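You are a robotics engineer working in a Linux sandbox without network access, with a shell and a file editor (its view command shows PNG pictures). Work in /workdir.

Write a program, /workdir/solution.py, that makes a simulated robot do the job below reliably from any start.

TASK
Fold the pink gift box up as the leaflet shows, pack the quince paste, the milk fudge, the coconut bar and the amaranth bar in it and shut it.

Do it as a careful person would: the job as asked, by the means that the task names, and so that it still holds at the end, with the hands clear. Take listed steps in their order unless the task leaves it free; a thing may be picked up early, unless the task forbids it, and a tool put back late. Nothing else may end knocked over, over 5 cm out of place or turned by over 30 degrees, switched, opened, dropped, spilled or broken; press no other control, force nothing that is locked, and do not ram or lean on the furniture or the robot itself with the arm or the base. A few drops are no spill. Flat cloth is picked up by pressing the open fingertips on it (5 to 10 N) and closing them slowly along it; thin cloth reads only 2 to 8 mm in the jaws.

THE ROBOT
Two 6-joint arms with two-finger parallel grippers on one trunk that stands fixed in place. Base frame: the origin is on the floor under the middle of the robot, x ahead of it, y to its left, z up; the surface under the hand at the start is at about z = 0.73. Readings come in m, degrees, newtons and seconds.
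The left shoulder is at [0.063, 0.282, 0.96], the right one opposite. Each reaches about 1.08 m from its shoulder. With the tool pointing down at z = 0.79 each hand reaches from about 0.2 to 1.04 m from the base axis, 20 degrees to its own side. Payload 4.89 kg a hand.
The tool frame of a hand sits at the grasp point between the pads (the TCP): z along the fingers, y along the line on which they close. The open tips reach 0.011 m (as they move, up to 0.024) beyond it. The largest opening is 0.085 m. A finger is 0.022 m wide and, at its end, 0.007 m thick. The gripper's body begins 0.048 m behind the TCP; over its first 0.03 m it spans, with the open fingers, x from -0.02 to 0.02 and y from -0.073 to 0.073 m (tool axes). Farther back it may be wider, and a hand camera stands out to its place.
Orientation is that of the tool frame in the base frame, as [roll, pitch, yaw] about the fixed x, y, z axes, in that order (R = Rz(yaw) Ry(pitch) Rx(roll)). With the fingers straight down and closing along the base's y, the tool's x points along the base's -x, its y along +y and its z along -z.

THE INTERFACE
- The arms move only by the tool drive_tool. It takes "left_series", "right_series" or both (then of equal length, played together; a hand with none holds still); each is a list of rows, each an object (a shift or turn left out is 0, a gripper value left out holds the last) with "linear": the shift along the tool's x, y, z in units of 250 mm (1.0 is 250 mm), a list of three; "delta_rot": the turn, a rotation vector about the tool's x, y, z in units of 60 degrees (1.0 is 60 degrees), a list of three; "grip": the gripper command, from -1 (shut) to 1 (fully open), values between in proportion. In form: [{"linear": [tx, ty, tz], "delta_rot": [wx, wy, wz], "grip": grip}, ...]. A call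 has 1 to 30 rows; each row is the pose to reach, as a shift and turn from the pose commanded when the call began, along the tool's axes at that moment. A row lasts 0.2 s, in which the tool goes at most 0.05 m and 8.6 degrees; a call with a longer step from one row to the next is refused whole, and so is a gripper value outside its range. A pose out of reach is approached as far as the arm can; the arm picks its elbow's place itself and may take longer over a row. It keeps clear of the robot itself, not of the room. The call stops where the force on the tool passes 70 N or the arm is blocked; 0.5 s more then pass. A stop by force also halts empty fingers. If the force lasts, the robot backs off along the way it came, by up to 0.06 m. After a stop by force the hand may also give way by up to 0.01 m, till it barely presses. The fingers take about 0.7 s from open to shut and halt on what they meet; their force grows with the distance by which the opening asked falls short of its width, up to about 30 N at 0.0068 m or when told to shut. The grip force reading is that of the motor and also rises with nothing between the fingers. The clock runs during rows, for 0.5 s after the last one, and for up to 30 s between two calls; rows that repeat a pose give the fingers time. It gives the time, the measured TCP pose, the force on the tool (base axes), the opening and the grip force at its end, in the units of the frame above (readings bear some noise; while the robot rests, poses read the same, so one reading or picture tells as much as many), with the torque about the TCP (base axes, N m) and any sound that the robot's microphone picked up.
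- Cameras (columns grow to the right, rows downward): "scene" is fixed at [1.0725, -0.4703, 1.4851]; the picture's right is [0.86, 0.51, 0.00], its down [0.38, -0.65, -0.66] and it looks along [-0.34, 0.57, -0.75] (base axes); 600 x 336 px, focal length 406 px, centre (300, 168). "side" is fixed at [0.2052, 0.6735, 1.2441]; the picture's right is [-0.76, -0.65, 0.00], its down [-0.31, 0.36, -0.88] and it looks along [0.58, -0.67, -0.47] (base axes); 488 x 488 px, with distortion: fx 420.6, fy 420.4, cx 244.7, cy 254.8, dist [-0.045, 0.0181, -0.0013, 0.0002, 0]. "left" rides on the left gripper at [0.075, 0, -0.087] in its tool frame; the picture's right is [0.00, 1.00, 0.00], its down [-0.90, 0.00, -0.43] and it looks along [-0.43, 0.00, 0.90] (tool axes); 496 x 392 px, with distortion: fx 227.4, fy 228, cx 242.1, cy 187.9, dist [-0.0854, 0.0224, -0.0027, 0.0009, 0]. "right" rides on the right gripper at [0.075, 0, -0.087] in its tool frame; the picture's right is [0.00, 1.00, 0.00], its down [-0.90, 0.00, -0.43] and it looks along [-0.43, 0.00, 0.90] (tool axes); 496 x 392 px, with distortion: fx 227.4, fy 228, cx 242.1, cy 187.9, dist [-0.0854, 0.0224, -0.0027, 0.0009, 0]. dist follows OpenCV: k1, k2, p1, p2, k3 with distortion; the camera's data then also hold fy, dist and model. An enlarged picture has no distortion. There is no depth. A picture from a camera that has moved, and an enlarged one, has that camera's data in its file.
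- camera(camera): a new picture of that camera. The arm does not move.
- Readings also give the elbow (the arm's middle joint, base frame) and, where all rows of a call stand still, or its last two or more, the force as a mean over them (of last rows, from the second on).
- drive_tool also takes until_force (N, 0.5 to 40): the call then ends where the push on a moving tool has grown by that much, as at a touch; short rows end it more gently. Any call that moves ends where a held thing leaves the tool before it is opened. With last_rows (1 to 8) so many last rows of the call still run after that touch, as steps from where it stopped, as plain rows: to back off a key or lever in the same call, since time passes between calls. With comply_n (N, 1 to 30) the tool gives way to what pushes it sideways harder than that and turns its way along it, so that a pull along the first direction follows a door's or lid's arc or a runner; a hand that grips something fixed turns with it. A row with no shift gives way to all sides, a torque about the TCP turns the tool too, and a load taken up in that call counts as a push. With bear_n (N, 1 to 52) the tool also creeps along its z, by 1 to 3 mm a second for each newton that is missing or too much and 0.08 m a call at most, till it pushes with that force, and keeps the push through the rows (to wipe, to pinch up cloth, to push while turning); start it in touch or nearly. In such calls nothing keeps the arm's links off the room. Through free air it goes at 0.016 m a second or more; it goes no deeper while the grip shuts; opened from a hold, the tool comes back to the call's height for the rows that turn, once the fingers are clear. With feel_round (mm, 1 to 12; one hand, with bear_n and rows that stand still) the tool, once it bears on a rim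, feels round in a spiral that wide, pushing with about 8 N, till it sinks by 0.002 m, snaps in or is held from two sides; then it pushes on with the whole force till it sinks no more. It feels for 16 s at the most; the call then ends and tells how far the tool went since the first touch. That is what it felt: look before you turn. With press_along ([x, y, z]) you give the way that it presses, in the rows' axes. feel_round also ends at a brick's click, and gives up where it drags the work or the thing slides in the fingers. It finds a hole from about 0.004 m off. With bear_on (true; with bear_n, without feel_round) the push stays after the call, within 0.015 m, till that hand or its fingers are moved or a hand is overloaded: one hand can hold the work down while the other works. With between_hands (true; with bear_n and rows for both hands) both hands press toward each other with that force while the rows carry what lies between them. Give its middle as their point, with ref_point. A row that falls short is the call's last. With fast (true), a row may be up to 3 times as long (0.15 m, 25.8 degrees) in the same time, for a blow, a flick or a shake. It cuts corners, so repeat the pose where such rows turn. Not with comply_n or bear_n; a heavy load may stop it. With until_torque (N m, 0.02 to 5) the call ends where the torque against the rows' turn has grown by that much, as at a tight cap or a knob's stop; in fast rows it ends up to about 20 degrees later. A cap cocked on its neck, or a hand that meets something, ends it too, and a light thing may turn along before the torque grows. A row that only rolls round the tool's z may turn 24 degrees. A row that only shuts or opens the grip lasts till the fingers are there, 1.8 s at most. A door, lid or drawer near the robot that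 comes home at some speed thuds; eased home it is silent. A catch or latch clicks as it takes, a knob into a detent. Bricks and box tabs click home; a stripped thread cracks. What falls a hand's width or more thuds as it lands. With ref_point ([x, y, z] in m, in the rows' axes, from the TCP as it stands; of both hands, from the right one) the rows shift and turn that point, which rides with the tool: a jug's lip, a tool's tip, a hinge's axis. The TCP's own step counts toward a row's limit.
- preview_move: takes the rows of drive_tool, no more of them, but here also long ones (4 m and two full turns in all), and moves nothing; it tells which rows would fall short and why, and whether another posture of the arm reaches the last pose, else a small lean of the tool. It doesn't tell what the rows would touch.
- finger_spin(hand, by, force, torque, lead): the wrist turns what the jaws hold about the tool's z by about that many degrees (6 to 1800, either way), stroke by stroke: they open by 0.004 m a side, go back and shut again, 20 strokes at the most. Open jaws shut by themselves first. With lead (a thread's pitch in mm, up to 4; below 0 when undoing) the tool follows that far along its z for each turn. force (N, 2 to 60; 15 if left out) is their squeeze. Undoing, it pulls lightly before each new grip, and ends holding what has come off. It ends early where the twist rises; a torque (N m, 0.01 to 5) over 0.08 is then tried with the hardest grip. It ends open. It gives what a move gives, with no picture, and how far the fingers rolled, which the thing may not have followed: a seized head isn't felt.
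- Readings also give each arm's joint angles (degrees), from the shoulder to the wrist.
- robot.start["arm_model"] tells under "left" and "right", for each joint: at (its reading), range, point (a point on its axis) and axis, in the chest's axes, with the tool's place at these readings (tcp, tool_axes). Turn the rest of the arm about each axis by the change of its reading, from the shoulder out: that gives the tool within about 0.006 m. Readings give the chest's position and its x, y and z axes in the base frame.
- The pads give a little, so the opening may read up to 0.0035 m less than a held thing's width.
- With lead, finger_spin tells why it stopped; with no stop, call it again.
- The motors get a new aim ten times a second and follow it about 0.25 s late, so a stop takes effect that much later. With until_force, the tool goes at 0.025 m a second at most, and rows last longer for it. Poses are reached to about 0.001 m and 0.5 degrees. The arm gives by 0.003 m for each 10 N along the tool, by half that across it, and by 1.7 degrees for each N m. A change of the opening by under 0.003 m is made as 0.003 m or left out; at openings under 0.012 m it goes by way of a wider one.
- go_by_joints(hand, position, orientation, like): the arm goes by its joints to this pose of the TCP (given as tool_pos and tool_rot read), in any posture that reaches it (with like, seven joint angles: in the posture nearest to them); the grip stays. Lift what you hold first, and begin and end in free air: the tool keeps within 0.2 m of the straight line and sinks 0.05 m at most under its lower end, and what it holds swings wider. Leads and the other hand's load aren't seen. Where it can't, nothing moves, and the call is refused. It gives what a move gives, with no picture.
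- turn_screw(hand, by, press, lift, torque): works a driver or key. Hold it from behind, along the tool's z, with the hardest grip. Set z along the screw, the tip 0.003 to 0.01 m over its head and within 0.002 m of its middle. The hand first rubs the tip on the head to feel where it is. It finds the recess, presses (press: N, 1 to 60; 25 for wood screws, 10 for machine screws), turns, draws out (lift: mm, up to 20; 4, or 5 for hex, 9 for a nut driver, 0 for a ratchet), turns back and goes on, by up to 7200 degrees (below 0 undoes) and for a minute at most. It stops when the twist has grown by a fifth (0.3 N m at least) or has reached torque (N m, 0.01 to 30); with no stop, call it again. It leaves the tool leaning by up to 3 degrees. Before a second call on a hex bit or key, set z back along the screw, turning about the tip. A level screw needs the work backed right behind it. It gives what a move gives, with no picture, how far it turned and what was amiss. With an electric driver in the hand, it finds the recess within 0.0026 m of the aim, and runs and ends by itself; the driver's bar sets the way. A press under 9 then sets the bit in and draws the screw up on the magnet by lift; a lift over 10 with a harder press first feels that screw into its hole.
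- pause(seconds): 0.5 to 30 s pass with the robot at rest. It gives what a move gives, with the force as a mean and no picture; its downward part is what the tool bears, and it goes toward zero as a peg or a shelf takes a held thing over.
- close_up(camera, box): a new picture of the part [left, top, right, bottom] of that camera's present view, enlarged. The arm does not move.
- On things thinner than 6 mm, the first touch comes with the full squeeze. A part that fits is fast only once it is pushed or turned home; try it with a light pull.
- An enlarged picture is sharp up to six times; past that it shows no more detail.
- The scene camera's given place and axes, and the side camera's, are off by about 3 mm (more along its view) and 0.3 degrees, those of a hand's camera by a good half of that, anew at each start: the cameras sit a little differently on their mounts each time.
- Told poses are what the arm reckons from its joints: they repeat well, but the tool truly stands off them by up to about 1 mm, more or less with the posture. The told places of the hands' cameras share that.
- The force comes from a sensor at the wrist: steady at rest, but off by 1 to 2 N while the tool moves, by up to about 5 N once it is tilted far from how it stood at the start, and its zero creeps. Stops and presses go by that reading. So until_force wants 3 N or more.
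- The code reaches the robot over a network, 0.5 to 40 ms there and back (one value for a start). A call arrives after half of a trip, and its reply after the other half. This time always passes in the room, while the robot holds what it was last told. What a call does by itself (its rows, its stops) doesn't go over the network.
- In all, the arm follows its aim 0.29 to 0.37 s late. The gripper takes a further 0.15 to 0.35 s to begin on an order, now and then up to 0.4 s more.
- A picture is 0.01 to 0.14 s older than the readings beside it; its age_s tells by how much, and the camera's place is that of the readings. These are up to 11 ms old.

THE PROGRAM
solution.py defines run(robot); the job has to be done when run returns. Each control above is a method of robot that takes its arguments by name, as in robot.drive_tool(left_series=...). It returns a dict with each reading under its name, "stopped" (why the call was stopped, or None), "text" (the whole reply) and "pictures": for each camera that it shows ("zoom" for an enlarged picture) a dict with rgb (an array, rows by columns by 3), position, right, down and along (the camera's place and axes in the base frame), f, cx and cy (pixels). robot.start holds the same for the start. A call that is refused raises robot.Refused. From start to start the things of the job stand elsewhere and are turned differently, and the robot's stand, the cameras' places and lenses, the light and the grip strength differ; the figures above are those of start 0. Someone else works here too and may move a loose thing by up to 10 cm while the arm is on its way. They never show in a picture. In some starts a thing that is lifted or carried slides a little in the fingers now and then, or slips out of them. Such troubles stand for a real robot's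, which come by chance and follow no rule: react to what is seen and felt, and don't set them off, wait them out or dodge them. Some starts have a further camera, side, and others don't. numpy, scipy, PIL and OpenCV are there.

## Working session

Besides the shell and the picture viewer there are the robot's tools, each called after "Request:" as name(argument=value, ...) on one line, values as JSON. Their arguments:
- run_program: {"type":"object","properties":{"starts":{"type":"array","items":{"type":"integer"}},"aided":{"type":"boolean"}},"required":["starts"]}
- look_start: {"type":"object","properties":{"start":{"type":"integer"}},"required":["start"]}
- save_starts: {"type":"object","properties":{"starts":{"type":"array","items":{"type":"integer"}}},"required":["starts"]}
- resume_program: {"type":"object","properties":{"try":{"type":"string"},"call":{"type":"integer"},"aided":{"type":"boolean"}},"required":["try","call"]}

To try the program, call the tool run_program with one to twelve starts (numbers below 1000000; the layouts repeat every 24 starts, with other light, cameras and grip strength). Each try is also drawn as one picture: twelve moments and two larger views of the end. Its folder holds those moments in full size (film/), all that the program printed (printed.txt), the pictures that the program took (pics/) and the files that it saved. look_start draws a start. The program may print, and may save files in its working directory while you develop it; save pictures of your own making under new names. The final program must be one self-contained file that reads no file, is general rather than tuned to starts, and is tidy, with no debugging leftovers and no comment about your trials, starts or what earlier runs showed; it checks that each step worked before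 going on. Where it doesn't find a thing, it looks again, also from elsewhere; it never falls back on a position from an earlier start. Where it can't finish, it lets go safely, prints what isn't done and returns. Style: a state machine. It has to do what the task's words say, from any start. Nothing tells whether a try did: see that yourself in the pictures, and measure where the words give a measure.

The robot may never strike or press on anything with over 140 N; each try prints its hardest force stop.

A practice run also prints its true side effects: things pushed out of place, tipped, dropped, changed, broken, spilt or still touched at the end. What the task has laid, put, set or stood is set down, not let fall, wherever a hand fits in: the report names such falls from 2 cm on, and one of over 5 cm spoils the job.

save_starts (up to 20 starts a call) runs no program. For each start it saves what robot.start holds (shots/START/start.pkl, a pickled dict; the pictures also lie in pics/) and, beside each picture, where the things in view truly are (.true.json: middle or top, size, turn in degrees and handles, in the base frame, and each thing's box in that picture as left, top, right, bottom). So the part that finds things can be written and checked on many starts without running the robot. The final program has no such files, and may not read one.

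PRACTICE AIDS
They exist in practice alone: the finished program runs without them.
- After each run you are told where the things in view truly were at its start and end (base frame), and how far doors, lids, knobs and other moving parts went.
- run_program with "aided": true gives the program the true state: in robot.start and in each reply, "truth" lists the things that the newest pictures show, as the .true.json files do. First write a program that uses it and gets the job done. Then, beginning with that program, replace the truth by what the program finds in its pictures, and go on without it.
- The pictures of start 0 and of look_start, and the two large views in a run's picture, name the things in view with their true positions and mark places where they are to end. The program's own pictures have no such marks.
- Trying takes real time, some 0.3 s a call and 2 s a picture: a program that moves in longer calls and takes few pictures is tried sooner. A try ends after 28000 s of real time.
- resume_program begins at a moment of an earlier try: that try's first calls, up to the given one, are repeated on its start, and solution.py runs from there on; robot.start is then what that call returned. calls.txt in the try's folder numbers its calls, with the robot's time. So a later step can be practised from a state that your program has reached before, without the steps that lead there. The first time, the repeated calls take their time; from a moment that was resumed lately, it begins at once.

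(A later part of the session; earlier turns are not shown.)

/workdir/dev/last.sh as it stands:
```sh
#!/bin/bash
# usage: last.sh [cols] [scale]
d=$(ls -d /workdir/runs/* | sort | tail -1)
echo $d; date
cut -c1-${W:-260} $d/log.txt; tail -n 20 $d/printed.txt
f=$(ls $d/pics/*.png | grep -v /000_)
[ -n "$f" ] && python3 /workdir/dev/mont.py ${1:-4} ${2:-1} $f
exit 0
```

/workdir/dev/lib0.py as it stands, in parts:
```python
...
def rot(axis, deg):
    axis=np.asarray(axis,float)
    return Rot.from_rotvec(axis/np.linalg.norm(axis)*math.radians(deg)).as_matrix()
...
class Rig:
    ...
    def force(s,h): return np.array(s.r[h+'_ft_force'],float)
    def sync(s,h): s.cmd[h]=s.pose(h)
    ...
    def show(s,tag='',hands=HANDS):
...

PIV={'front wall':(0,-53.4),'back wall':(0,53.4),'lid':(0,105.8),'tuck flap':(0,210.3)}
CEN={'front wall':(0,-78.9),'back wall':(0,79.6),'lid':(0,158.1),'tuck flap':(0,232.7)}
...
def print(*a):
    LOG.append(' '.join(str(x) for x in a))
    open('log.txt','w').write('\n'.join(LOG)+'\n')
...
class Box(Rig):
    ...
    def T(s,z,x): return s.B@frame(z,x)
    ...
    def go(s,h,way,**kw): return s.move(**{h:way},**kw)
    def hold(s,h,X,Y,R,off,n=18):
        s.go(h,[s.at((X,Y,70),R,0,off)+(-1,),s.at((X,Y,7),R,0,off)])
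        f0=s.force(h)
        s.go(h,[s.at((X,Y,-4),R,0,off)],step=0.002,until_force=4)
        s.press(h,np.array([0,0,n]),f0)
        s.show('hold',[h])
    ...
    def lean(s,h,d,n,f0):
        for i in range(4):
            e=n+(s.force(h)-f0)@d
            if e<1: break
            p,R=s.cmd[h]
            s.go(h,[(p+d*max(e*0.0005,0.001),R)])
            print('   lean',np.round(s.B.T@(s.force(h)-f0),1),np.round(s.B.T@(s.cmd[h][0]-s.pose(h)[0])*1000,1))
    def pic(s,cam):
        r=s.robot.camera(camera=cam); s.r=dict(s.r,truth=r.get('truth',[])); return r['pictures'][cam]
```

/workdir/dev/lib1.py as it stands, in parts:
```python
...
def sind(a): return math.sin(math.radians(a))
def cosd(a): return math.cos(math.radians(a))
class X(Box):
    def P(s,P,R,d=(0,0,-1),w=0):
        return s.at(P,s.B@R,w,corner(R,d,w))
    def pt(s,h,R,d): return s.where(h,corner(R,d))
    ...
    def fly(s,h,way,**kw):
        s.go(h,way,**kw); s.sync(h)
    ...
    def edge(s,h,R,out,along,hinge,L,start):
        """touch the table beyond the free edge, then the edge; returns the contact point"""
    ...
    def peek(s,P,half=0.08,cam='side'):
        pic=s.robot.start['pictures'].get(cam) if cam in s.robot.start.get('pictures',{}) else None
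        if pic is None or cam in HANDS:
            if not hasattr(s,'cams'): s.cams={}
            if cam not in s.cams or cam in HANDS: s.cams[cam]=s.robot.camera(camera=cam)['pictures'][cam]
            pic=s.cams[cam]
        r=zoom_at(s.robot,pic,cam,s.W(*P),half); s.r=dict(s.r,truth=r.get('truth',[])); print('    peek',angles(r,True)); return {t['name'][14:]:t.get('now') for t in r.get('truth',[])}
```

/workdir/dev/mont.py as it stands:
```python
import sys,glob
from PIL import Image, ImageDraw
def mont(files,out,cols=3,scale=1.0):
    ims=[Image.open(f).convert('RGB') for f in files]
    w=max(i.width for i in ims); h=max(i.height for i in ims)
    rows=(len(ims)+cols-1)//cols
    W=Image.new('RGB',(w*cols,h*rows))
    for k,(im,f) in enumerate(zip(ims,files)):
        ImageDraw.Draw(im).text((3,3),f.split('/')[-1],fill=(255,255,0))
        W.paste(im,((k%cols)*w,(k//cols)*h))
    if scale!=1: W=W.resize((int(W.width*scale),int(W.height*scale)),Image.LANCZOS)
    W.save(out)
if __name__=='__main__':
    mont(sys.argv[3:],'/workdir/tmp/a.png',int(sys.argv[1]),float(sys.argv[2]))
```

```bash
cd /workdir; cat > dev/e7.py <<'EOF'
def run(robot):
    g=X(robot); g.c=np.array([0.65052,-0.06819,0.73]); g.B=rot((0,0,1),-103.65)
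    R=lean(0,0,-90); H=lean(20,180,-90)
    g.fly('right',[g.P((150,200,150),R)])
    g.hold('left',10,-24,H,30)
    L=203.3
    t,out,d=g.edge('right',R,(0,1),(35,0),53.4,L,4)
    def arc(a,r,dz=0): return g.P(t-out*L+out*r*cosd(a)+(0,0,r*sind(a)+dz),R,d)
    g.go('right',[arc(0,L-1.0,-1.5),arc(0,L-1.7,-1.5)]+[arc(a,L-e) for a,e in ((3,1.6),(7,1.9),(12,2.3),(16,2.7),(20,3.2),(25,4.0),(28,4.8))],step=0.012); g.show('27',['right'])
    g.go('right',[arc(a,L-e) for a,e in ((22,3),(16,2),(12,1),(9,0),(6,-3),(1,-4))],step=0.012); g.show('down',['right'])
    g.sync('right')
    g.go('right',[arc(0,L+2,1),arc(0,L-1,1)]+[arc(a,L-e,-m) for a,e,m in ((8,1.6,8),(14,2,8),(20,2.4,8),(26,2.8,8),(32,3.2,8),(40,4,9),(50,5,10),(60,7,11),(70,8,12),(80,9,13),(90,10,14),(100,10,14))],step=0.02); g.show('100')
    g.fly('right',[arc(a,L-e,-14) for a,e in((90,8),(80,4),(70,-10),(60,-30))],step=0.03)
    A=g.peek((0,60,100),0.12); b,l=A['back wall'],A['lid']
    R=lean(52,52,-90)
    def at(b,al,off=0):
        n=np.array([0,-sind(al),cosd(al)]); P=np.array([62,53.4+52.4*cosd(b)+10*cosd(al),0.8+52.4*sind(b)+10*sind(al)])-n*(0.8+off)
        return g.P(P,R,n)
    p,_=at(b,b+l,12)
    g.fly('right',[(p-g.B@R[:,2]*0.09+[0,0,0.03],g.B@R),(p,g.B@R)]); g.show('behind')
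    g.peek((0,60,100),0.15)
    def lid(x): return min(x+l+5,100) if x<100 else 100-(x-100)*0.7
    last=b
    for top in (100,110,118,124):
        g.go('right',[at(x,lid(x)) for x in np.linspace(last,top,8)]); g.show(f'at{top}')
        if top==118: g.peek((0,30,100),0.15); g.pic('right'); g.pic('left')
        last=top-50
        g.go('right',[at(x,90,off=5) for x in np.linspace(top,last,6)]); g.show('  rest',[])
    g.peek((0,60,100),0.15)
EOF
cat dev/lib0.py dev/lib1.py dev/e7.py > solution.py
```

```text
(no output)
```

Request:
resume_program(try="013_start7", call=8, aided=true)

```text
start 7: the program crashed; ended at 41 s after 12 calls; force stops 0; side effects: sweets box is still touched; picture: runs/018_start7/film.png
truly, at the start (base frame, m): pink gift box middle [0.775, -0.052, 0.731], turned -98.0 degrees; quince paste middle [0.608, 0.176, 0.739], turned 96.0 degrees; pink gift box inside top [0.779, -0.052, 0.732], turned -98.0 degrees; milk fudge middle [0.85, -0.25, 0.739], turned -138.0 degrees; coconut bar middle [0.983, -0.207, 0.739], turned 64.0 degrees; amaranth bar middle [0.685, 0.267, 0.739], turned 85.0 degrees; brass wing nut middle [0.79, 0.397, 0.83], turned -90.0 degrees; pink gift box right front ear middle [0.683, -0.146, 0.731], turned to -0.0 degrees (shut 90.0, open 0.0); pink gift box right inner wall middle [0.751, -0.218, 0.731], turned to 0.0 degrees (shut 90.0, open 0.0); pink gift box right wall top middle [0.755, -0.191, 0.731], turned to 0.0 degrees (shut 90.0, open 0.0); pink gift box right outer wall middle [0.759, -0.163, 0.731], turned to -0.0 degrees (shut 90.0, open 0.0); mill bridge middle [0.79, 0.461, 0.819], turned -90.0 degrees; pink gift box left front ear middle [0.714, 0.065, 0.731],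 turned to -0.0 degrees (shut 90.0, open 0.0); pink gift box front wall middle [0.697, -0.04, 0.731], turned to 0.0 degrees (shut 90.0, open 0.0); pink gift box left inner wall middle [0.8, 0.114, 0.731], turned to 0.0 degrees (shut 90.0, open 0.0); pink gift box left wall top middle [0.796, 0.087, 0.731], turned to 0.0 degrees (shut 90.0, open 0.0)
truly, at the end (base frame, m): pink gift box middle [0.651, -0.068, 0.731], turned -104.0 degrees; quince paste middle [0.608, 0.176, 0.739], turned 96.0 degrees; pink gift box inside top [0.655, -0.069, 0.732], turned -104.0 degrees; milk fudge middle [0.848, -0.253, 0.739], turned -136.0 degrees; coconut bar middle [0.983, -0.207, 0.739], turned 64.0 degrees; amaranth bar middle [0.685, 0.267, 0.739], turned 85.0 degrees; pink gift box front wall middle [0.574, -0.05, 0.731], turned to 0.0 degrees (shut 90.0, open 0.0); pink gift box back wall middle [0.728, -0.087, 0.731], turned to -0.0 degrees (shut 90.0, open 0.0); pink gift box right outer wall middle [0.624, -0.177, 0.731], turned to 0.0 degrees (shut 90.0, open 0.0); pink gift box right front ear middle [0.55, -0.154, 0.731], turned to 0.0 degrees (shut 90.0, open 0.0); pink gift box left outer wall middle [0.677, 0.04, 0.731], turned to 0.0 degrees (shut 90.0, open 0.0); pink gift box left front ear middle [0.6, 0.054, 0.731], turned to 0.0 degrees (shut 90.0, open 0.0); pink gift box right wall top middle [0.618, -0.205, 0.731], turned to 0.1 degrees (shut 90.0, open 0.0); pink gift box right back ear middle [0.701, -0.19, 0.731], turned to 0.0 degrees (shut 90.0, open 0.0); pink gift box left wall top middle [0.684, 0.068, 0.731], turned to 0.1 degrees (shut 90.0, open 0.0); pink gift box left back ear middle [0.752, 0.017, 0.731], turned to 0.0 degrees (shut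 90.0, open 0.0)
truly, parts that move: pink gift box right front ear turns from 90 (shut) to 0 (open) degrees: -0 at the start, -0 to -0 on the way, 0 at the end; pink gift box right inner wall turns from 90 (shut) to 0 (open) degrees: 0 at the start, 0 to 0 on the way, -0 at the end; pink gift box right wall top turns from 90 (shut) to 0 (open) degrees: 0 at the start, 0 to 0.1 on the way, 0.1 at the end; pink gift box right outer wall turns from 90 (shut) to 0 (open) degrees: -0 at the start, -0 to -0 on the way, 0 at the end; pink gift box left front ear turns from 90 (shut) to 0 (open) degrees: -0 at the start, -0 to -0 on the way, 0 at the end; pink gift box front wall turns from 90 (shut) to 0 (open) degrees: 0 at the start, 0 to 0 on the way, 0 at the end; pink gift box left inner wall turns from 90 (shut) to 0 (open) degrees: 0 at the start, 0 to 0 on the way, -0 at the end; pink gift box left wall top turns from 90 (shut) to 0 (open) degrees: 0 at the start, 0 to 0.1 on the way, 0.1 at the end
Traceback (most recent call last):
  File "solution.py", line 204, in run
    A=g.peek((0,60,100),0.12); b,l=A['back wall'],A['lid']
                                                  ~^^^^^^^
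KeyError: 'lid'
```

```bash
cd /workdir; W=330 dev/last.sh 4 0.9 | tail -n 32
```

```text
/workdir/runs/018_start7
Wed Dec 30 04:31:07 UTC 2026
[19.3] hold | l t=[ 15.6 -24.2   2. ] e=[0. 0. 0.] F=[-1.9 -9.  28.9] box 651,-68,-104
[23.5] table | r t=[ 34.4 272.2  -0.2] e=[0. 0. 0.] F=[0.2 0.1 1. ] box 651,-68,-104
[25.4] edge | r t=[ 35.4 268.    0. ] e=[0. 0. 0.] F=[0.3 3.3 0.5] box 651,-68,-104
   contact [ 35.4 257.    0. ] z0 0.09 edge off 0.3
[30.0] 27 | r t=[ 35.4 240.5  92.3] e=[ 0.1  0.6 -1. ] F=[ 0.5 -0.3  0.3] box 651,-68,-104 tf=0.5 l=0.3
[32.7] down | r t=[ 35.1 272.5   2.8] e=[-0.3  0.6 -0.9] F=[-0.3 -0.2 -0.4] box 651,-68,-104 tf=0.5 l=0.3
[38.4] 100 | l t=[ 15.7 -23.8   2. ] e=[0.1 0.4 0. ] F=[-2.  -8.1 29.4] | r t=[ 36.6  31.  175.5] e=[ 1.3 -0.2 -0.9] F=[-0.3  0.4  0. ] box 651,-68,-104
    peek box 651,-68,-104 fw=0 bw=-0 row=0 rfe=0 low=0 lfe=0 rwt=0.1 rbe=0 lwt=0.1 lbe=0
Traceback (most recent call last):
  File "solution.py", line 204, in run
    A=g.peek((0,60,100),0.12); b,l=A['back wall'],A['lid']
                                                  ~^^^^^^^
KeyError: 'lid'
```

View /workdir/tmp/a.png

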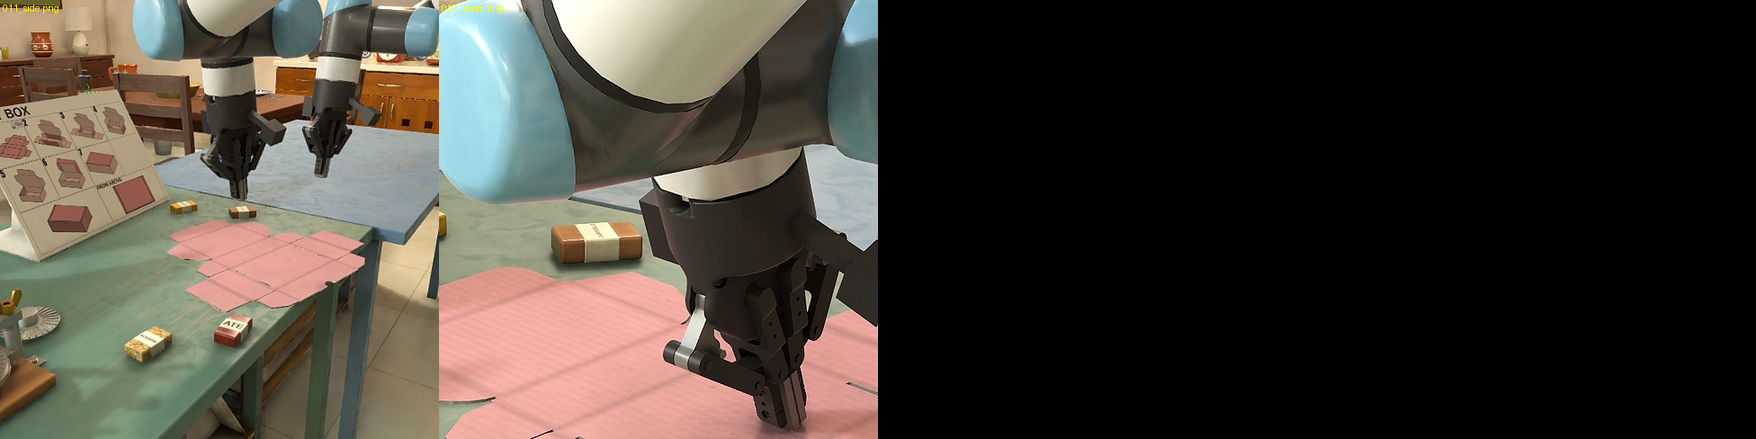

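```bash
cd /workdir; cut -c1-150 runs/018_start7/calls.txt | sed -n 9,16p; cat > dev/e8.py <<'EOF'
def run(robot):
    g=X(robot); g.c=np.array([0.65052,-0.06819,0.73]); g.B=rot((0,0,1),-103.65)
    R=lean(0,0,-90)
    L=203.3
    t,out,d=g.edge('right',R,(0,1),(20,0),53.4,L,4)
    def arc(a,r,dz=0): return g.P(t-out*L+out*r*cosd(a)+(0,0,r*sind(a)+dz),R,d)
    def state():
        A={x['name'][14:]:x.get('now') for x in g.r['truth']}
        b,l,f=[A.get(k) for k in('back wall','lid','tuck flap')]
        if None in (b,l,f): return str((b,l,f))
        h=0.8+52.4*sind(b)+104.5*sind(b+l)+46.4*sind(b+l+f)
        return f"b{b} l{l} f{f} m={h-g.pt('right',R,d)[2]:.1f} N={(g.B.T@g.force('right'))[1]:.1f}"
    for pre,itf,step in ((0,1.2,.012),(3,1.2,.012),(3,1.2,.03),(3,2.2,.012),(3,2.2,.03),(6,1.2,.012),(6,2.2,.03),(0,2.2,.03),(3,0.7,.02),(1.5,1.5,.02),(6,0.7,.02),(3,3,.03)):
        g.fly('right',[arc(0,L+3,3)])
        g.go('right',[arc(0,L+1,0),arc(0,L-itf,0),arc(0,L-itf,-pre),arc(0,L-itf,-pre),arc(0.5,L-itf)]+[arc(a,L-itf-e) for a,e in (((3,0),(7,.2),(12,.6),(16,1)) if step<.02 else ((5,.1),(11,.5),(16,1)))],step=step)
        o=[state()]
        for i in range(2):
            g.r=robot.pause(seconds=1.5); o.append(state())
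        g.go('right',[arc(a,L-itf-e) for a,e in ((10,.4),(5,0),(0,0))]+[arc(0,L+3,0)],step=.03)
        print(pre,itf,step,o,state())
EOF
cat dev/lib0.py dev/lib1.py dev/e8.py > solution.py
```

```text
9 14.4 s drive_tool
10 16.1 s drive_tool
11 17.0 s drive_tool
12 19.3 s drive_tool
13 21.2 s drive_tool
14 23.5 s drive_tool
15 25.4 s drive_tool
16 30.0 s drive_tool
```

Request:
resume_program(try="013_start7", call=12, aided=true)

```text
start 7: the program ran to its end; ended at 136 s after 63 calls; force stops 0; side effects: sweets box is still touched; picture: runs/019_start7/film.png
truly, at the start (base frame, m): pink gift box middle [0.775, -0.052, 0.731], turned -98.0 degrees; quince paste middle [0.608, 0.176, 0.739], turned 96.0 degrees; pink gift box inside top [0.779, -0.052, 0.732], turned -98.0 degrees; milk fudge middle [0.85, -0.25, 0.739], turned -138.0 degrees; coconut bar middle [0.983, -0.207, 0.739], turned 64.0 degrees; amaranth bar middle [0.685, 0.267, 0.739], turned 85.0 degrees; brass wing nut middle [0.79, 0.397, 0.83], turned -90.0 degrees; pink gift box right front ear middle [0.683, -0.146, 0.731], turned to -0.0 degrees (shut 90.0, open 0.0); pink gift box right inner wall middle [0.751, -0.218, 0.731], turned to 0.0 degrees (shut 90.0, open 0.0); pink gift box right wall top middle [0.755, -0.191, 0.731], turned to 0.0 degrees (shut 90.0, open 0.0); pink gift box right outer wall middle [0.759, -0.163, 0.731], turned to -0.0 degrees (shut 90.0, open 0.0); mill bridge middle [0.79, 0.461, 0.819], turned -90.0 degrees; pink gift box left front ear middle [0.714, 0.065, 0.731], turned to -0.0 degrees (shut 90.0, open 0.0); pink gift box front wall middle [0.697, -0.04, 0.731], turned to 0.0 degrees (shut 90.0, open 0.0); pink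 gift box left inner wall middle [0.8, 0.114, 0.731], turned to 0.0 degrees (shut 90.0, open 0.0); pink gift box left wall top middle [0.796, 0.087, 0.731], turned to 0.0 degrees (shut 90.0, open 0.0)
truly, at the end (base frame, m): pink gift box middle [0.651, -0.069, 0.731], turned -104.0 degrees; quince paste middle [0.608, 0.176, 0.739], turned 96.0 degrees; pink gift box inside top [0.654, -0.07, 0.732], turned -104.0 degrees; milk fudge middle [0.848, -0.253, 0.739], turned -136.0 degrees; coconut bar middle [0.983, -0.207, 0.739], turned 64.0 degrees; amaranth bar middle [0.685, 0.267, 0.739], turned 85.0 degrees; pink gift box tuck flap middle [0.877, -0.125, 0.732], turned to 1.3 degrees (shut 90.0, open 0.0); pink gift box front wall middle [0.574, -0.05, 0.731], turned to 0.0 degrees (shut 90.0, open 0.0); pink gift box back wall middle [0.728, -0.088, 0.731], turned to -0.0 degrees (shut 90.0, open 0.0); pink gift box left outer wall middle [0.678, 0.04, 0.731], turned to 0.0 degrees (shut 90.0, open 0.0); pink gift box lid middle [0.804, -0.107, 0.731], turned to 0.4 degrees (shut 90.0, open 0.0); pink gift box right outer wall middle [0.624, -0.177, 0.731], turned to 0.0 degrees (shut 90.0, open 0.0); pink gift box left front ear middle [0.601, 0.054, 0.731], turned to -0.0 degrees (shut 90.0, open 0.0); pink gift box right front ear middle [0.549, -0.153, 0.731], turned to 0.0 degrees (shut 90.0, open 0.0); pink gift box right lid wing middle [0.782, -0.201, 0.731], turned to 0.0 degrees (shut 90.0, open 0.0); pink gift box left wall top middle [0.684, 0.068, 0.731], turned to 0.1 degrees (shut 90.0, open 0.0)
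truly, parts that move: pink gift box right front ear turns from 90 (shut) to 0 (open) degrees: -0 at the start, -0 to -0 on the way, 0 at the end; pink gift box right inner wall turns from 90 (shut) to 0 (open) degrees: 0 at the start, 0 to 0 on the way, 0 at the end; pink gift box right wall top turns from 90 (shut) to 0 (open) degrees: 0 at the start, 0 to 0.1 on the way, 0.1 at the end; pink gift box right outer wall turns from 90 (shut) to 0 (open) degrees: -0 at the start, -0 to -0 on the way, 0 at the end; pink gift box left front ear turns from 90 (shut) to 0 (open) degrees: -0 at the start, -0 to -0 on the way, -0 at the end; pink gift box front wall turns from 90 (shut) to 0 (open) degrees: 0 at the start, 0 to 0 on the way, 0 at the end; pink gift box left inner wall turns from 90 (shut) to 0 (open) degrees: 0 at the start, 0 to 0 on the way, 0 at the end; pink gift box left wall top turns from 90 (shut) to 0 (open) degrees: 0 at the start, 0 to 0.1 on the way, 0.1 at the end
```

```bash
cd /workdir; W=330 dev/last.sh 4 0.9 | tail -n 32
```

```text
/workdir/runs/019_start7
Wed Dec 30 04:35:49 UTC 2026
[24.0] table | r t=[ 20.7 271.2  -0.3] e=[0. 0. 0.] F=[-0.6 -0.8  2.2] box 651,-68,-104
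[25.8] edge | r t=[ 19.6 268.3   0.3] e=[0. 0. 0.] F=[0.2 2.5 0. ] box 651,-68,-104
   contact [ 19.7 257.3   0.3] z0 -0.01 edge off 0.64
0 1.2 0.012 ['b7.5 l10.5 f3.5 m=1.2 N=3.1', 'b7.5 l10.5 f3.5 m=1.2 N=3.2', 'b7.5 l10.5 f3.5 m=1.2 N=3.4'] b-0.0 l0.5 f1.4 m=3.1 N=-0.4
3 1.2 0.012 ['b8.5 l9.8 f3.0 m=2.2 N=3.2', 'b8.5 l9.8 f3.0 m=2.0 N=3.1', 'b8.5 l9.8 f3.0 m=2.0 N=3.0'] b-0.0 l0.4 f1.4 m=3.1 N=-0.6
3 1.2 0.03 ['b8.2 l10.4 f3.3 m=3.3 N=4.9', 'b8.2 l10.5 f3.3 m=3.2 N=4.7', 'b8.2 l10.5 f3.3 m=3.2 N=4.5'] b-0.0 l0.4 f1.4 m=2.6 N=0.2
3 2.2 0.012 ['b6.3 l12.1 f5.3 m=2.1 N=6.1', 'b6.3 l12.2 f5.3 m=2.3 N=6.0', 'b6.3 l12.2 f5.3 m=2.3 N=6.2'] b-0.0 l0.5 f1.4 m=3.3 N=-0.2
3 2.2 0.03 ['b7.3 l11.1 f4.4 m=2.1 N=4.6', 'b7.4 l11.1 f4.4 m=2.1 N=4.3', 'b7.4 l11.1 f4.4 m=2.1 N=4.2'] b-0.0 l0.5 f1.4 m=2.7 N=0.7
6 1.2 0.012 ['b8.4 l10.1 f3.2 m=2.8 N=3.1', 'b8.4 l10.2 f3.2 m=2.8 N=4.1', 'b8.4 l10.2 f3.2 m=2.8 N=4.0'] b-0.0 l0.4 f1.4 m=2.7 N=0.5
6 2.2 0.03 ['b6.6 l11.9 f4.8 m=2.4 N=5.9', 'b6.6 l12.0 f4.8 m=2.4 N=5.9', 'b6.6 l12.0 f4.8 m=2.4 N=6.0'] b-0.0 l0.5 f1.4 m=3.2 N=0.4
0 2.2 0.03 ['b7.1 l11.6 f4.7 m=2.7 N=5.1', 'b7.1 l11.6 f4.7 m=2.7 N=4.7', 'b7.1 l11.6 f4.7 m=2.7 N=4.9'] b-0.0 l0.4 f1.4 m=3.2 N=0.1
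3 0.7 0.02 ['b8.0 l10.4 f3.3 m=3.2 N=3.9', 'b8.2 l10.2 f3.3 m=2.8 N=3.3', 'b8.2 l10.2 f3.3 m=2.8 N=3.3'] b-0.0 l0.4 f1.4 m=3.1 N=0.3
1.5 1.5 0.02 ['b7.6 l10.8 f3.9 m=2.3 N=4.8', 'b7.6 l10.9 f3.9 m=2.4 N=3.8', 'b7.6 l10.9 f3.9 m=2.4 N=3.9'] b-0.0 l0.4 f1.4 m=2.9 N=0.2
6 0.7 0.02 ['b8.8 l9.8 f2.9 m=3.0 N=4.3', 'b8.8 l9.9 f3.0 m=3.1 N=4.2', 'b8.8 l9.9 f3.0 m=3.1 N=4.1'] b-0.0 l0.4 f1.4 m=2.0 N=0.5
3 3 0.03 ['b5.4 l12.8 f6.7 m=2.2 N=7.1', 'b5.4 l13.0 f6.7 m=2.2 N=6.6', 'b5.4 l13.0 f6.7 m=2.2 N=6.5'] b-0.0 l0.4 f1.3 m=2.5 N=0.5ls: cannot access '/workdir/runs/019_start7/pics/*.png': No such file or directory
```

```bash
cd /workdir; ls -la . dev runs tmp | head -120; cat dev/lib0.py dev/lib1.py
```

```text
.:
total 48
drwxr-xr-x  9 agent agent  4096 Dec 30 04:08 .
drwxr-xr-x 22 root  root   4096 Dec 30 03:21 ..
drwxr-xr-x  2 agent agent  4096 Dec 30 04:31 dev
drwxr-xr-x  2 agent agent  4096 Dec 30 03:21 pics
drwxr-xr-x 19 agent agent  4096 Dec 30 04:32 runs
drwxr-xr-x 26 agent agent  4096 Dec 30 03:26 shots
-rw-r--r--  1 agent agent 11506 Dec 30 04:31 solution.py
drwxr-xr-x  2 agent agent  4096 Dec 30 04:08 src
drwxr-xr-x  3 agent agent  4096 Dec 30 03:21 start0
drwxr-xr-x  2 agent agent  4096 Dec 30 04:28 tmp

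dev:
total 76
drwxr-xr-x 2 agent agent 4096 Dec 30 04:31 .
drwxr-xr-x 9 agent agent 4096 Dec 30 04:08 ..
-rw-r--r-- 1 agent agent  936 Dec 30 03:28 e1.py
-rw-r--r-- 1 agent agent 1232 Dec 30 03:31 e2.py
-rw-r--r-- 1 agent agent  798 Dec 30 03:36 e3.py
-rw-r--r-- 1 agent agent 1508 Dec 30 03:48 e4.py
-rw-r--r-- 1 agent agent 1560 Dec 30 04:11 e5.py
-rw-r--r-- 1 agent agent 1404 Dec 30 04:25 e6.py
-rw-r--r-- 1 agent agent 1807 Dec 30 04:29 e7.py
-rw-r--r-- 1 agent agent 1280 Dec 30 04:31 e8.py
-rw-r--r-- 1 agent agent 8359 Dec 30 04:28 geo.py
-rwxr-xr-x 1 agent agent  266 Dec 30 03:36 last.sh
-rw-r--r-- 1 agent agent 7407 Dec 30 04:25 lib0.py
-rw-r--r-- 1 agent agent 2819 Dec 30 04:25 lib1.py
-rw-r--r-- 1 agent agent  645 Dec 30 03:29 mont.py
-rw-r--r-- 1 agent agent  977 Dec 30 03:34 vis0.py

runs:
total 76
drwxr-xr-x 19 agent agent 4096 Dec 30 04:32 .
drwxr-xr-x  9 agent agent 4096 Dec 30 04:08 ..
drwxr-xr-x  4 agent agent 4096 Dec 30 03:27 003_start7
drwxr-xr-x  4 agent agent 4096 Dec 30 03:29 004_start7
drwxr-xr-x  4 agent agent 4096 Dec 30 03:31 005_start7
drwxr-xr-x  4 agent agent 4096 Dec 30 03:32 006_start7
drwxr-xr-x  4 agent agent 4096 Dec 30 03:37 007_start17
drwxr-xr-x  4 agent agent 4096 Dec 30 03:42 008_start7
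drwxr-xr-x  4 agent agent 4096 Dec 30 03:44 009_start7
drwxr-xr-x  4 agent agent 4096 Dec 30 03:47 010_start7
drwxr-xr-x  4 agent agent 4096 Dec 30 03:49 011_start7
drwxr-xr-x  4 agent agent 4096 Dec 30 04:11 012_start7
drwxr-xr-x  4 agent agent 4096 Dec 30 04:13 013_start7
drwxr-xr-x  4 agent agent 4096 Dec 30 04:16 014_start7
drwxr-xr-x  4 agent agent 4096 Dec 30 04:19 015_start7
drwxr-xr-x  4 agent agent 4096 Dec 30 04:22 016_start7
drwxr-xr-x  4 agent agent 4096 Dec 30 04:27 017_start7
drwxr-xr-x  4 agent agent 4096 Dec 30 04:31 018_start7
drwxr-xr-x  3 agent agent 4096 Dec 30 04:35 019_start7

tmp:
total 9248
drwxr-xr-x 2 agent agent    4096 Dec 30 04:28 .
drwxr-xr-x 9 agent agent    4096 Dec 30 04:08 ..
-rw-r--r-- 1 agent agent  567044 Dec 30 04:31 a.png
-rw-r--r-- 1 agent agent 1488840 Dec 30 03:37 b.png
-rw-r--r-- 1 agent agent     704 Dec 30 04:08 d1.py
-rw-r--r-- 1 agent agent     583 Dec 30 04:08 d2.py
-rw-r--r-- 1 agent agent     813 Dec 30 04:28 d3.py
-rw-r--r-- 1 agent agent     962 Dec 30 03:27 geo.py
-rw-r--r-- 1 agent agent    1619 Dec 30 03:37 o.py
-rw-r--r-- 1 agent agent 3665530 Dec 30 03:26 scenes0.png
-rw-r--r-- 1 agent agent 3711178 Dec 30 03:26 scenes1.png
import numpy as np, json, math, time
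import cv2
from scipy.spatial.transform import Rotation as Rot

def rot(axis, deg):
    axis=np.asarray(axis,float)
    return Rot.from_rotvec(axis/np.linalg.norm(axis)*math.radians(deg)).as_matrix()
def unit(v):
    v=np.asarray(v,float); return v/np.linalg.norm(v)
def frame(z, x):
    z=unit(z); x=np.asarray(x,float); x=unit(x-z*(x@z)); return np.column_stack([x,np.cross(z,x),z])
def rpy(R): return Rot.from_matrix(R).as_euler('xyz',degrees=True)
def from_rpy(a): return Rot.from_euler('xyz',a,degrees=True).as_matrix()
HANDS=('left','right')
class Rig:
    def __init__(s, robot):
        s.robot=robot; s.r=robot.start; s.cmd={}; s.grip={}
        for h in HANDS: s.sync(h)
        s.n=0
    def pose(s,h): return np.array(s.r[h+'_tool_pos'],float), from_rpy(s.r[h+'_tool_rot'])
    def force(s,h): return np.array(s.r[h+'_ft_force'],float)
    def sync(s,h): s.cmd[h]=s.pose(h)
    def dense(s,h,way,step,turn):
        p0,R0=s.cmd[h]; out=[]
        for w in way:
            p,R=np.asarray(w[0],float),w[1]
            rv=Rot.from_matrix(R0.T@R).as_rotvec()
            n=max(1,math.ceil(np.linalg.norm(p-p0)/step-1e-9),math.ceil(np.degrees(np.linalg.norm(rv))/turn-1e-9))
            for i in range(1,n+1): out.append((p0+(p-p0)*i/n,R0@Rot.from_rotvec(rv*i/n).as_matrix(),w[2] if len(w)>2 else None))
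            p0,R0=p,R
        return out
    def rows(s,h,pts):
        p0,R0=s.cmd[h]; rows=[]
        for p,R,g in pts:
            row={'linear':list(R0.T@(p-p0)/0.25),'delta_rot':list(np.degrees(Rot.from_matrix(R0.T@R).as_rotvec())/60)}
            row={k:[float(x) for x in v] for k,v in row.items()}
            if g is not None: row['grip']=float(g)
            rows.append(row)
        return rows
    def move(s,step=0.045,turn=8.0,left=None,right=None,**kw):
        pts={h:s.dense(h,w,step,turn) for h,w in (('left',left),('right',right)) if w}
        n=max(len(v) for v in pts.values())
        for h in pts: pts[h]+= [pts[h][-1]]*(n-len(pts[h]))
        for i in range(0,n,30):
            s.r=s.robot.drive_tool(**{h+'_series':s.rows(h,v[i:i+30]) for h,v in pts.items()},**kw)
            for h,v in pts.items(): s.cmd[h]=v[i:i+30][-1][:2]
            if s.r['stopped']:
                ('force on the tool changed' in s.r['stopped']) or print('STOPPED',s.r['stopped'][:170])
                for h in pts: s.sync(h)
                break
        return s.r
    def show(s,tag='',hands=HANDS):
        o=f"[{s.r['time']:.1f}] {tag}"
        for h in hands:
            p,R=s.pose(h); c,Rc=s.cmd[h]
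            if hasattr(s,'B'):
                o+=f" | {h[0]} t={np.round(s.B.T@(p+R[:,2]*reach(s.r[h+'_gripper_width'])-s.c)*1000,1)} e={np.round(s.B.T@(p-c)*1000,1)} F={np.round(s.B.T@s.force(h),1)}"
                continue
            o+=f" | {h[0]} p={np.round(p*1000,1)} e={np.round((p-c)*1000,1)} {np.degrees(Rot.from_matrix(Rc.T@R).magnitude()):.1f}d F={s.force(h)} w={s.r[h+'_gripper_width']}"
        extra=[l for l in s.r['text'].split('\n') if not l.startswith(('left_','right_','chest','time','stopped')) and 'joints allow' not in l]
        print(o,angles(s.r),*extra)

PIV={'front wall':(0,-53.4),'back wall':(0,53.4),'lid':(0,105.8),'tuck flap':(0,210.3)}
CEN={'front wall':(0,-78.9),'back wall':(0,79.6),'lid':(0,158.1),'tuck flap':(0,232.7)}
for sd,sg in (('left',-1),('right',1)):
    for n,pv,ce in (('back ear',(83.4,79.9),(106.8,77.9)),('front ear',(83.4,-79.9),(106.8,-77.9)),('inner wall',(142.65,0),(168.2,0)),('outer wall',(85.85,0),(112,0)),('wall top',(137.8,0),(140.4,0)),('lid wing',(77.8,157),(96.85,159.6))):
        PIV[sd+' '+n]=(sg*pv[0],pv[1]); CEN[sd+' '+n]=(sg*ce[0],ce[1])
def truth_box(tr):
    """box frame from the truth list (flat parts only)"""
    A=[];B=[]
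    for t in tr:
        n=t['name'][14:]
        if t['name']=='pink gift box': A.append((0,0));B.append(t['centre'][:2]); yaw=t['yaw']
        elif t['name'].startswith('pink gift box ') and n in PIV and abs(t['centre'][2]-0.731)<0.0006 and abs(t['pivot'][2]-0.731)<0.0006:
            A+= [PIV[n],CEN[n]]; B+=[t['pivot'][:2],t['centre'][:2]]
    A=np.array(A)/1000;B=np.array(B)
    if len(A)>3:
        a=A-A.mean(0);b=B-B.mean(0)
        th=math.atan2((a[:,0]*b[:,1]-a[:,1]*b[:,0]).sum(),(a*b).sum())
    else: th=math.radians(yaw)
    R=rot([0,0,1],math.degrees(th)); c=B.mean(0)-R[:2,:2]@A.mean(0)
    return np.array([c[0],c[1],0.73]),R
def angles(r,full=False):
    o=[]
    for t in r.get('truth',[]):
        if t['name']=='pink gift box': o.append(f"box {t['centre'][0]*1000:.0f},{t['centre'][1]*1000:.0f},{t['yaw']:.0f}"+(f" t{t['tilt']}" if t['tilt'] else ''))
        elif 'now' in t and t['name'].startswith('pink') and (full or abs(t['now'])>0.25): o.append(''.join(w[0] for w in t['name'][14:].split())+'=%g'%t['now'])
    return ' '.join(o)
LOG=[]
def print(*a):
    LOG.append(' '.join(str(x) for x in a))
    open('log.txt','w').write('\n'.join(LOG)+'\n')
np.set_printoptions(suppress=True,linewidth=200)
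def project(pic,P):
    d=np.asarray(P,float)-np.asarray(pic['position'])
    z=d@np.asarray(pic['along']); zz=np.where(z>1e-3,z,np.nan)
    x=d@np.asarray(pic['right'])/zz; y=d@np.asarray(pic['down'])/zz
    if pic.get('dist') is not None:
        k1,k2,p1,p2,k3=pic['dist']; r2=x*x+y*y; q=1+r2*(k1+r2*(k2+r2*k3))
        x,y=x*q+2*p1*x*y+p2*(r2+2*x*x),y*q+p1*(r2+2*y*y)+2*p2*x*y
    return np.stack([pic['cx']+pic['f']*x,pic['cy']+pic.get('fy',pic['f'])*y],-1)
def zoom_at(robot,pic,cam,p,half):
    u,v=project(pic,p); d=(np.asarray(p)-pic['position'])@pic['along']; h=half*pic['f']/d
    H,W=pic['rgb'].shape[:2]
    return robot.close_up(camera=cam,box=[int(max(0,u-h*W/H)),int(max(0,v-h)),int(min(W,u+h*W/H)),int(min(H,v+h))])

def reach(w): return (24.3-(58-math.sqrt(58**2-(w*500-5)**2)))/1000
def tip(p,R,w=0): return (p-R[:,2]*reach(w),R)
class Box(Rig):
    def frame_from_truth(s):
        s.c,s.B=truth_box(s.r['truth'])
    def W(s,x,y,z): return s.c+s.B@np.array([x,y,z],float)/1000
    def T(s,z,x): return s.B@frame(z,x)
    def at(s,P,R,w=0,off=(0,0)):
        """pose that puts the fingertip point (offset in tool x,y, mm) at box point P"""
        return (s.W(*P)-R@np.array([off[0]/1000,off[1]/1000,reach(w)]),R)
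    def where(s,h,off=(0,0)):
        p,R=s.pose(h); return s.B.T@(p+R@np.array([off[0]/1000,off[1]/1000,reach(s.r[h+'_gripper_width'])])-s.c)*1000
    def go(s,h,way,**kw): return s.move(**{h:way},**kw)
    def hold(s,h,X,Y,R,off,n=18):
        s.go(h,[s.at((X,Y,70),R,0,off)+(-1,),s.at((X,Y,7),R,0,off)])
        f0=s.force(h)
        s.go(h,[s.at((X,Y,-4),R,0,off)],step=0.002,until_force=4)
        s.press(h,np.array([0,0,n]),f0)
        s.show('hold',[h])
    def press(s,h,want,f0,tol=2.0):
        for i in range(5):
            e=want-(s.force(h)-f0)
            if np.linalg.norm(e)<tol: break
            p,R=s.cmd[h]
            s.go(h,[(p-e*np.array([0.00028,0.00028,0.00045]),R)])
            print('   press',np.round(s.B.T@(s.force(h)-f0),1))
    def lean(s,h,d,n,f0):
        for i in range(4):
            e=n+(s.force(h)-f0)@d
            if e<1: break
            p,R=s.cmd[h]
            s.go(h,[(p+d*max(e*0.0005,0.001),R)])
            print('   lean',np.round(s.B.T@(s.force(h)-f0),1),np.round(s.B.T@(s.cmd[h][0]-s.pose(h)[0])*1000,1))
    def pic(s,cam):
        r=s.robot.camera(camera=cam); s.r=dict(s.r,truth=r.get('truth',[])); return r['pictures'][cam]
def lean(tilt,az,cam):
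    a=math.radians(az); c=math.radians(cam)
    return rot((-math.sin(a),math.cos(a),0),tilt)@frame((0,0,-1),(math.cos(c),math.sin(c),0))
def corner(R,d,w=0):
    """tool-frame offset (mm) of the fingertip's farthest point along box direction d"""
    C=np.array([(x,y,0) for x in(-11,11) for y in(-6.5-w*500,6.5+w*500)]); s=C@R.T@unit(d)
    return C[s>s.max()-0.3].mean(0)[:2]
def sind(a): return math.sin(math.radians(a))
def cosd(a): return math.cos(math.radians(a))
class X(Box):
    def P(s,P,R,d=(0,0,-1),w=0):
        return s.at(P,s.B@R,w,corner(R,d,w))
    def pt(s,h,R,d): return s.where(h,corner(R,d))
    def bear(s,h,n,rows=8,**kw):
        R=s.cmd[h][1]
        s.r=s.robot.drive_tool(**{h+'_series':[{'linear':[0,0,0],'delta_rot':[0,0,0]}]*rows},bear_n=n,press_along=[float(v) for v in R.T@[0,0,-1]],**kw)
        s.sync(h)
    def hold(s,h,Xp,Yp,R,n=25,via=()):
        s.fly(h,list(via)+[s.P((Xp,Yp,90),R)+(-1,),s.P((Xp,Yp,15),R)]); s.fly(h,[s.P((Xp,Yp,6),R)])
        s.bear(h,n,bear_on=True); s.show('hold',[h])
    def fly(s,h,way,**kw):
        s.go(h,way,**kw); s.sync(h)
    def up(s,h,dz=0.1):
        p,R=s.pose(h); s.sync(h); s.fly(h,[(p+[0,0,dz],R)])
    def edge(s,h,R,out,along,hinge,L,start):
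        """touch the table beyond the free edge, then the edge; returns the contact point"""
        out=np.array((*out,0.)); d=-out+(0,0,-0.01)
        base=np.array((*along,0.))+out*hinge
        s.fly(h,[s.P(base+out*(L+start)+(0,0,60),R,d)+(-1,),s.P(base+out*(L+start)+(0,0,9),R,d)])
        s.go(h,[s.P(base+out*(L+start)+(0,0,4),R,d),s.P(base+out*(L+start)+(0,0,-5),R,d)],step=0.002,until_force=4); s.show('table',[h])
        z0=s.pt(h,R,d)[2]+0.25
        s.go(h,[s.P(base+out*(L+start)+(0,0,z0),R,d),s.P(base+out*(L-5)+(0,0,z0),R,d)],step=0.0015,until_force=5); s.show('edge',[h])
        t=s.pt(h,R,d); print('   contact',np.round(t,1),'z0',round(z0,2),'edge off',round((t-base)@out-L,2))
        t[2]=z0
        return t,out,d
    def snap(s,*cams):
        T={}
        for c in cams:
            r=s.robot.camera(camera=c)
            for t in r.get('truth',[]): T[t['name']]=t
        print('   ',angles({'truth':list(T.values())})); return list(T.values())
    def allangles(s): return s.snap('side','scene')
    def peek(s,P,half=0.08,cam='side'):
        pic=s.robot.start['pictures'].get(cam) if cam in s.robot.start.get('pictures',{}) else None
        if pic is None or cam in HANDS:
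            if not hasattr(s,'cams'): s.cams={}
            if cam not in s.cams or cam in HANDS: s.cams[cam]=s.robot.camera(camera=cam)['pictures'][cam]
            pic=s.cams[cam]
        r=zoom_at(s.robot,pic,cam,s.W(*P),half); s.r=dict(s.r,truth=r.get('truth',[])); print('    peek',angles(r,True)); return {t['name'][14:]:t.get('now') for t in r.get('truth',[])}
```

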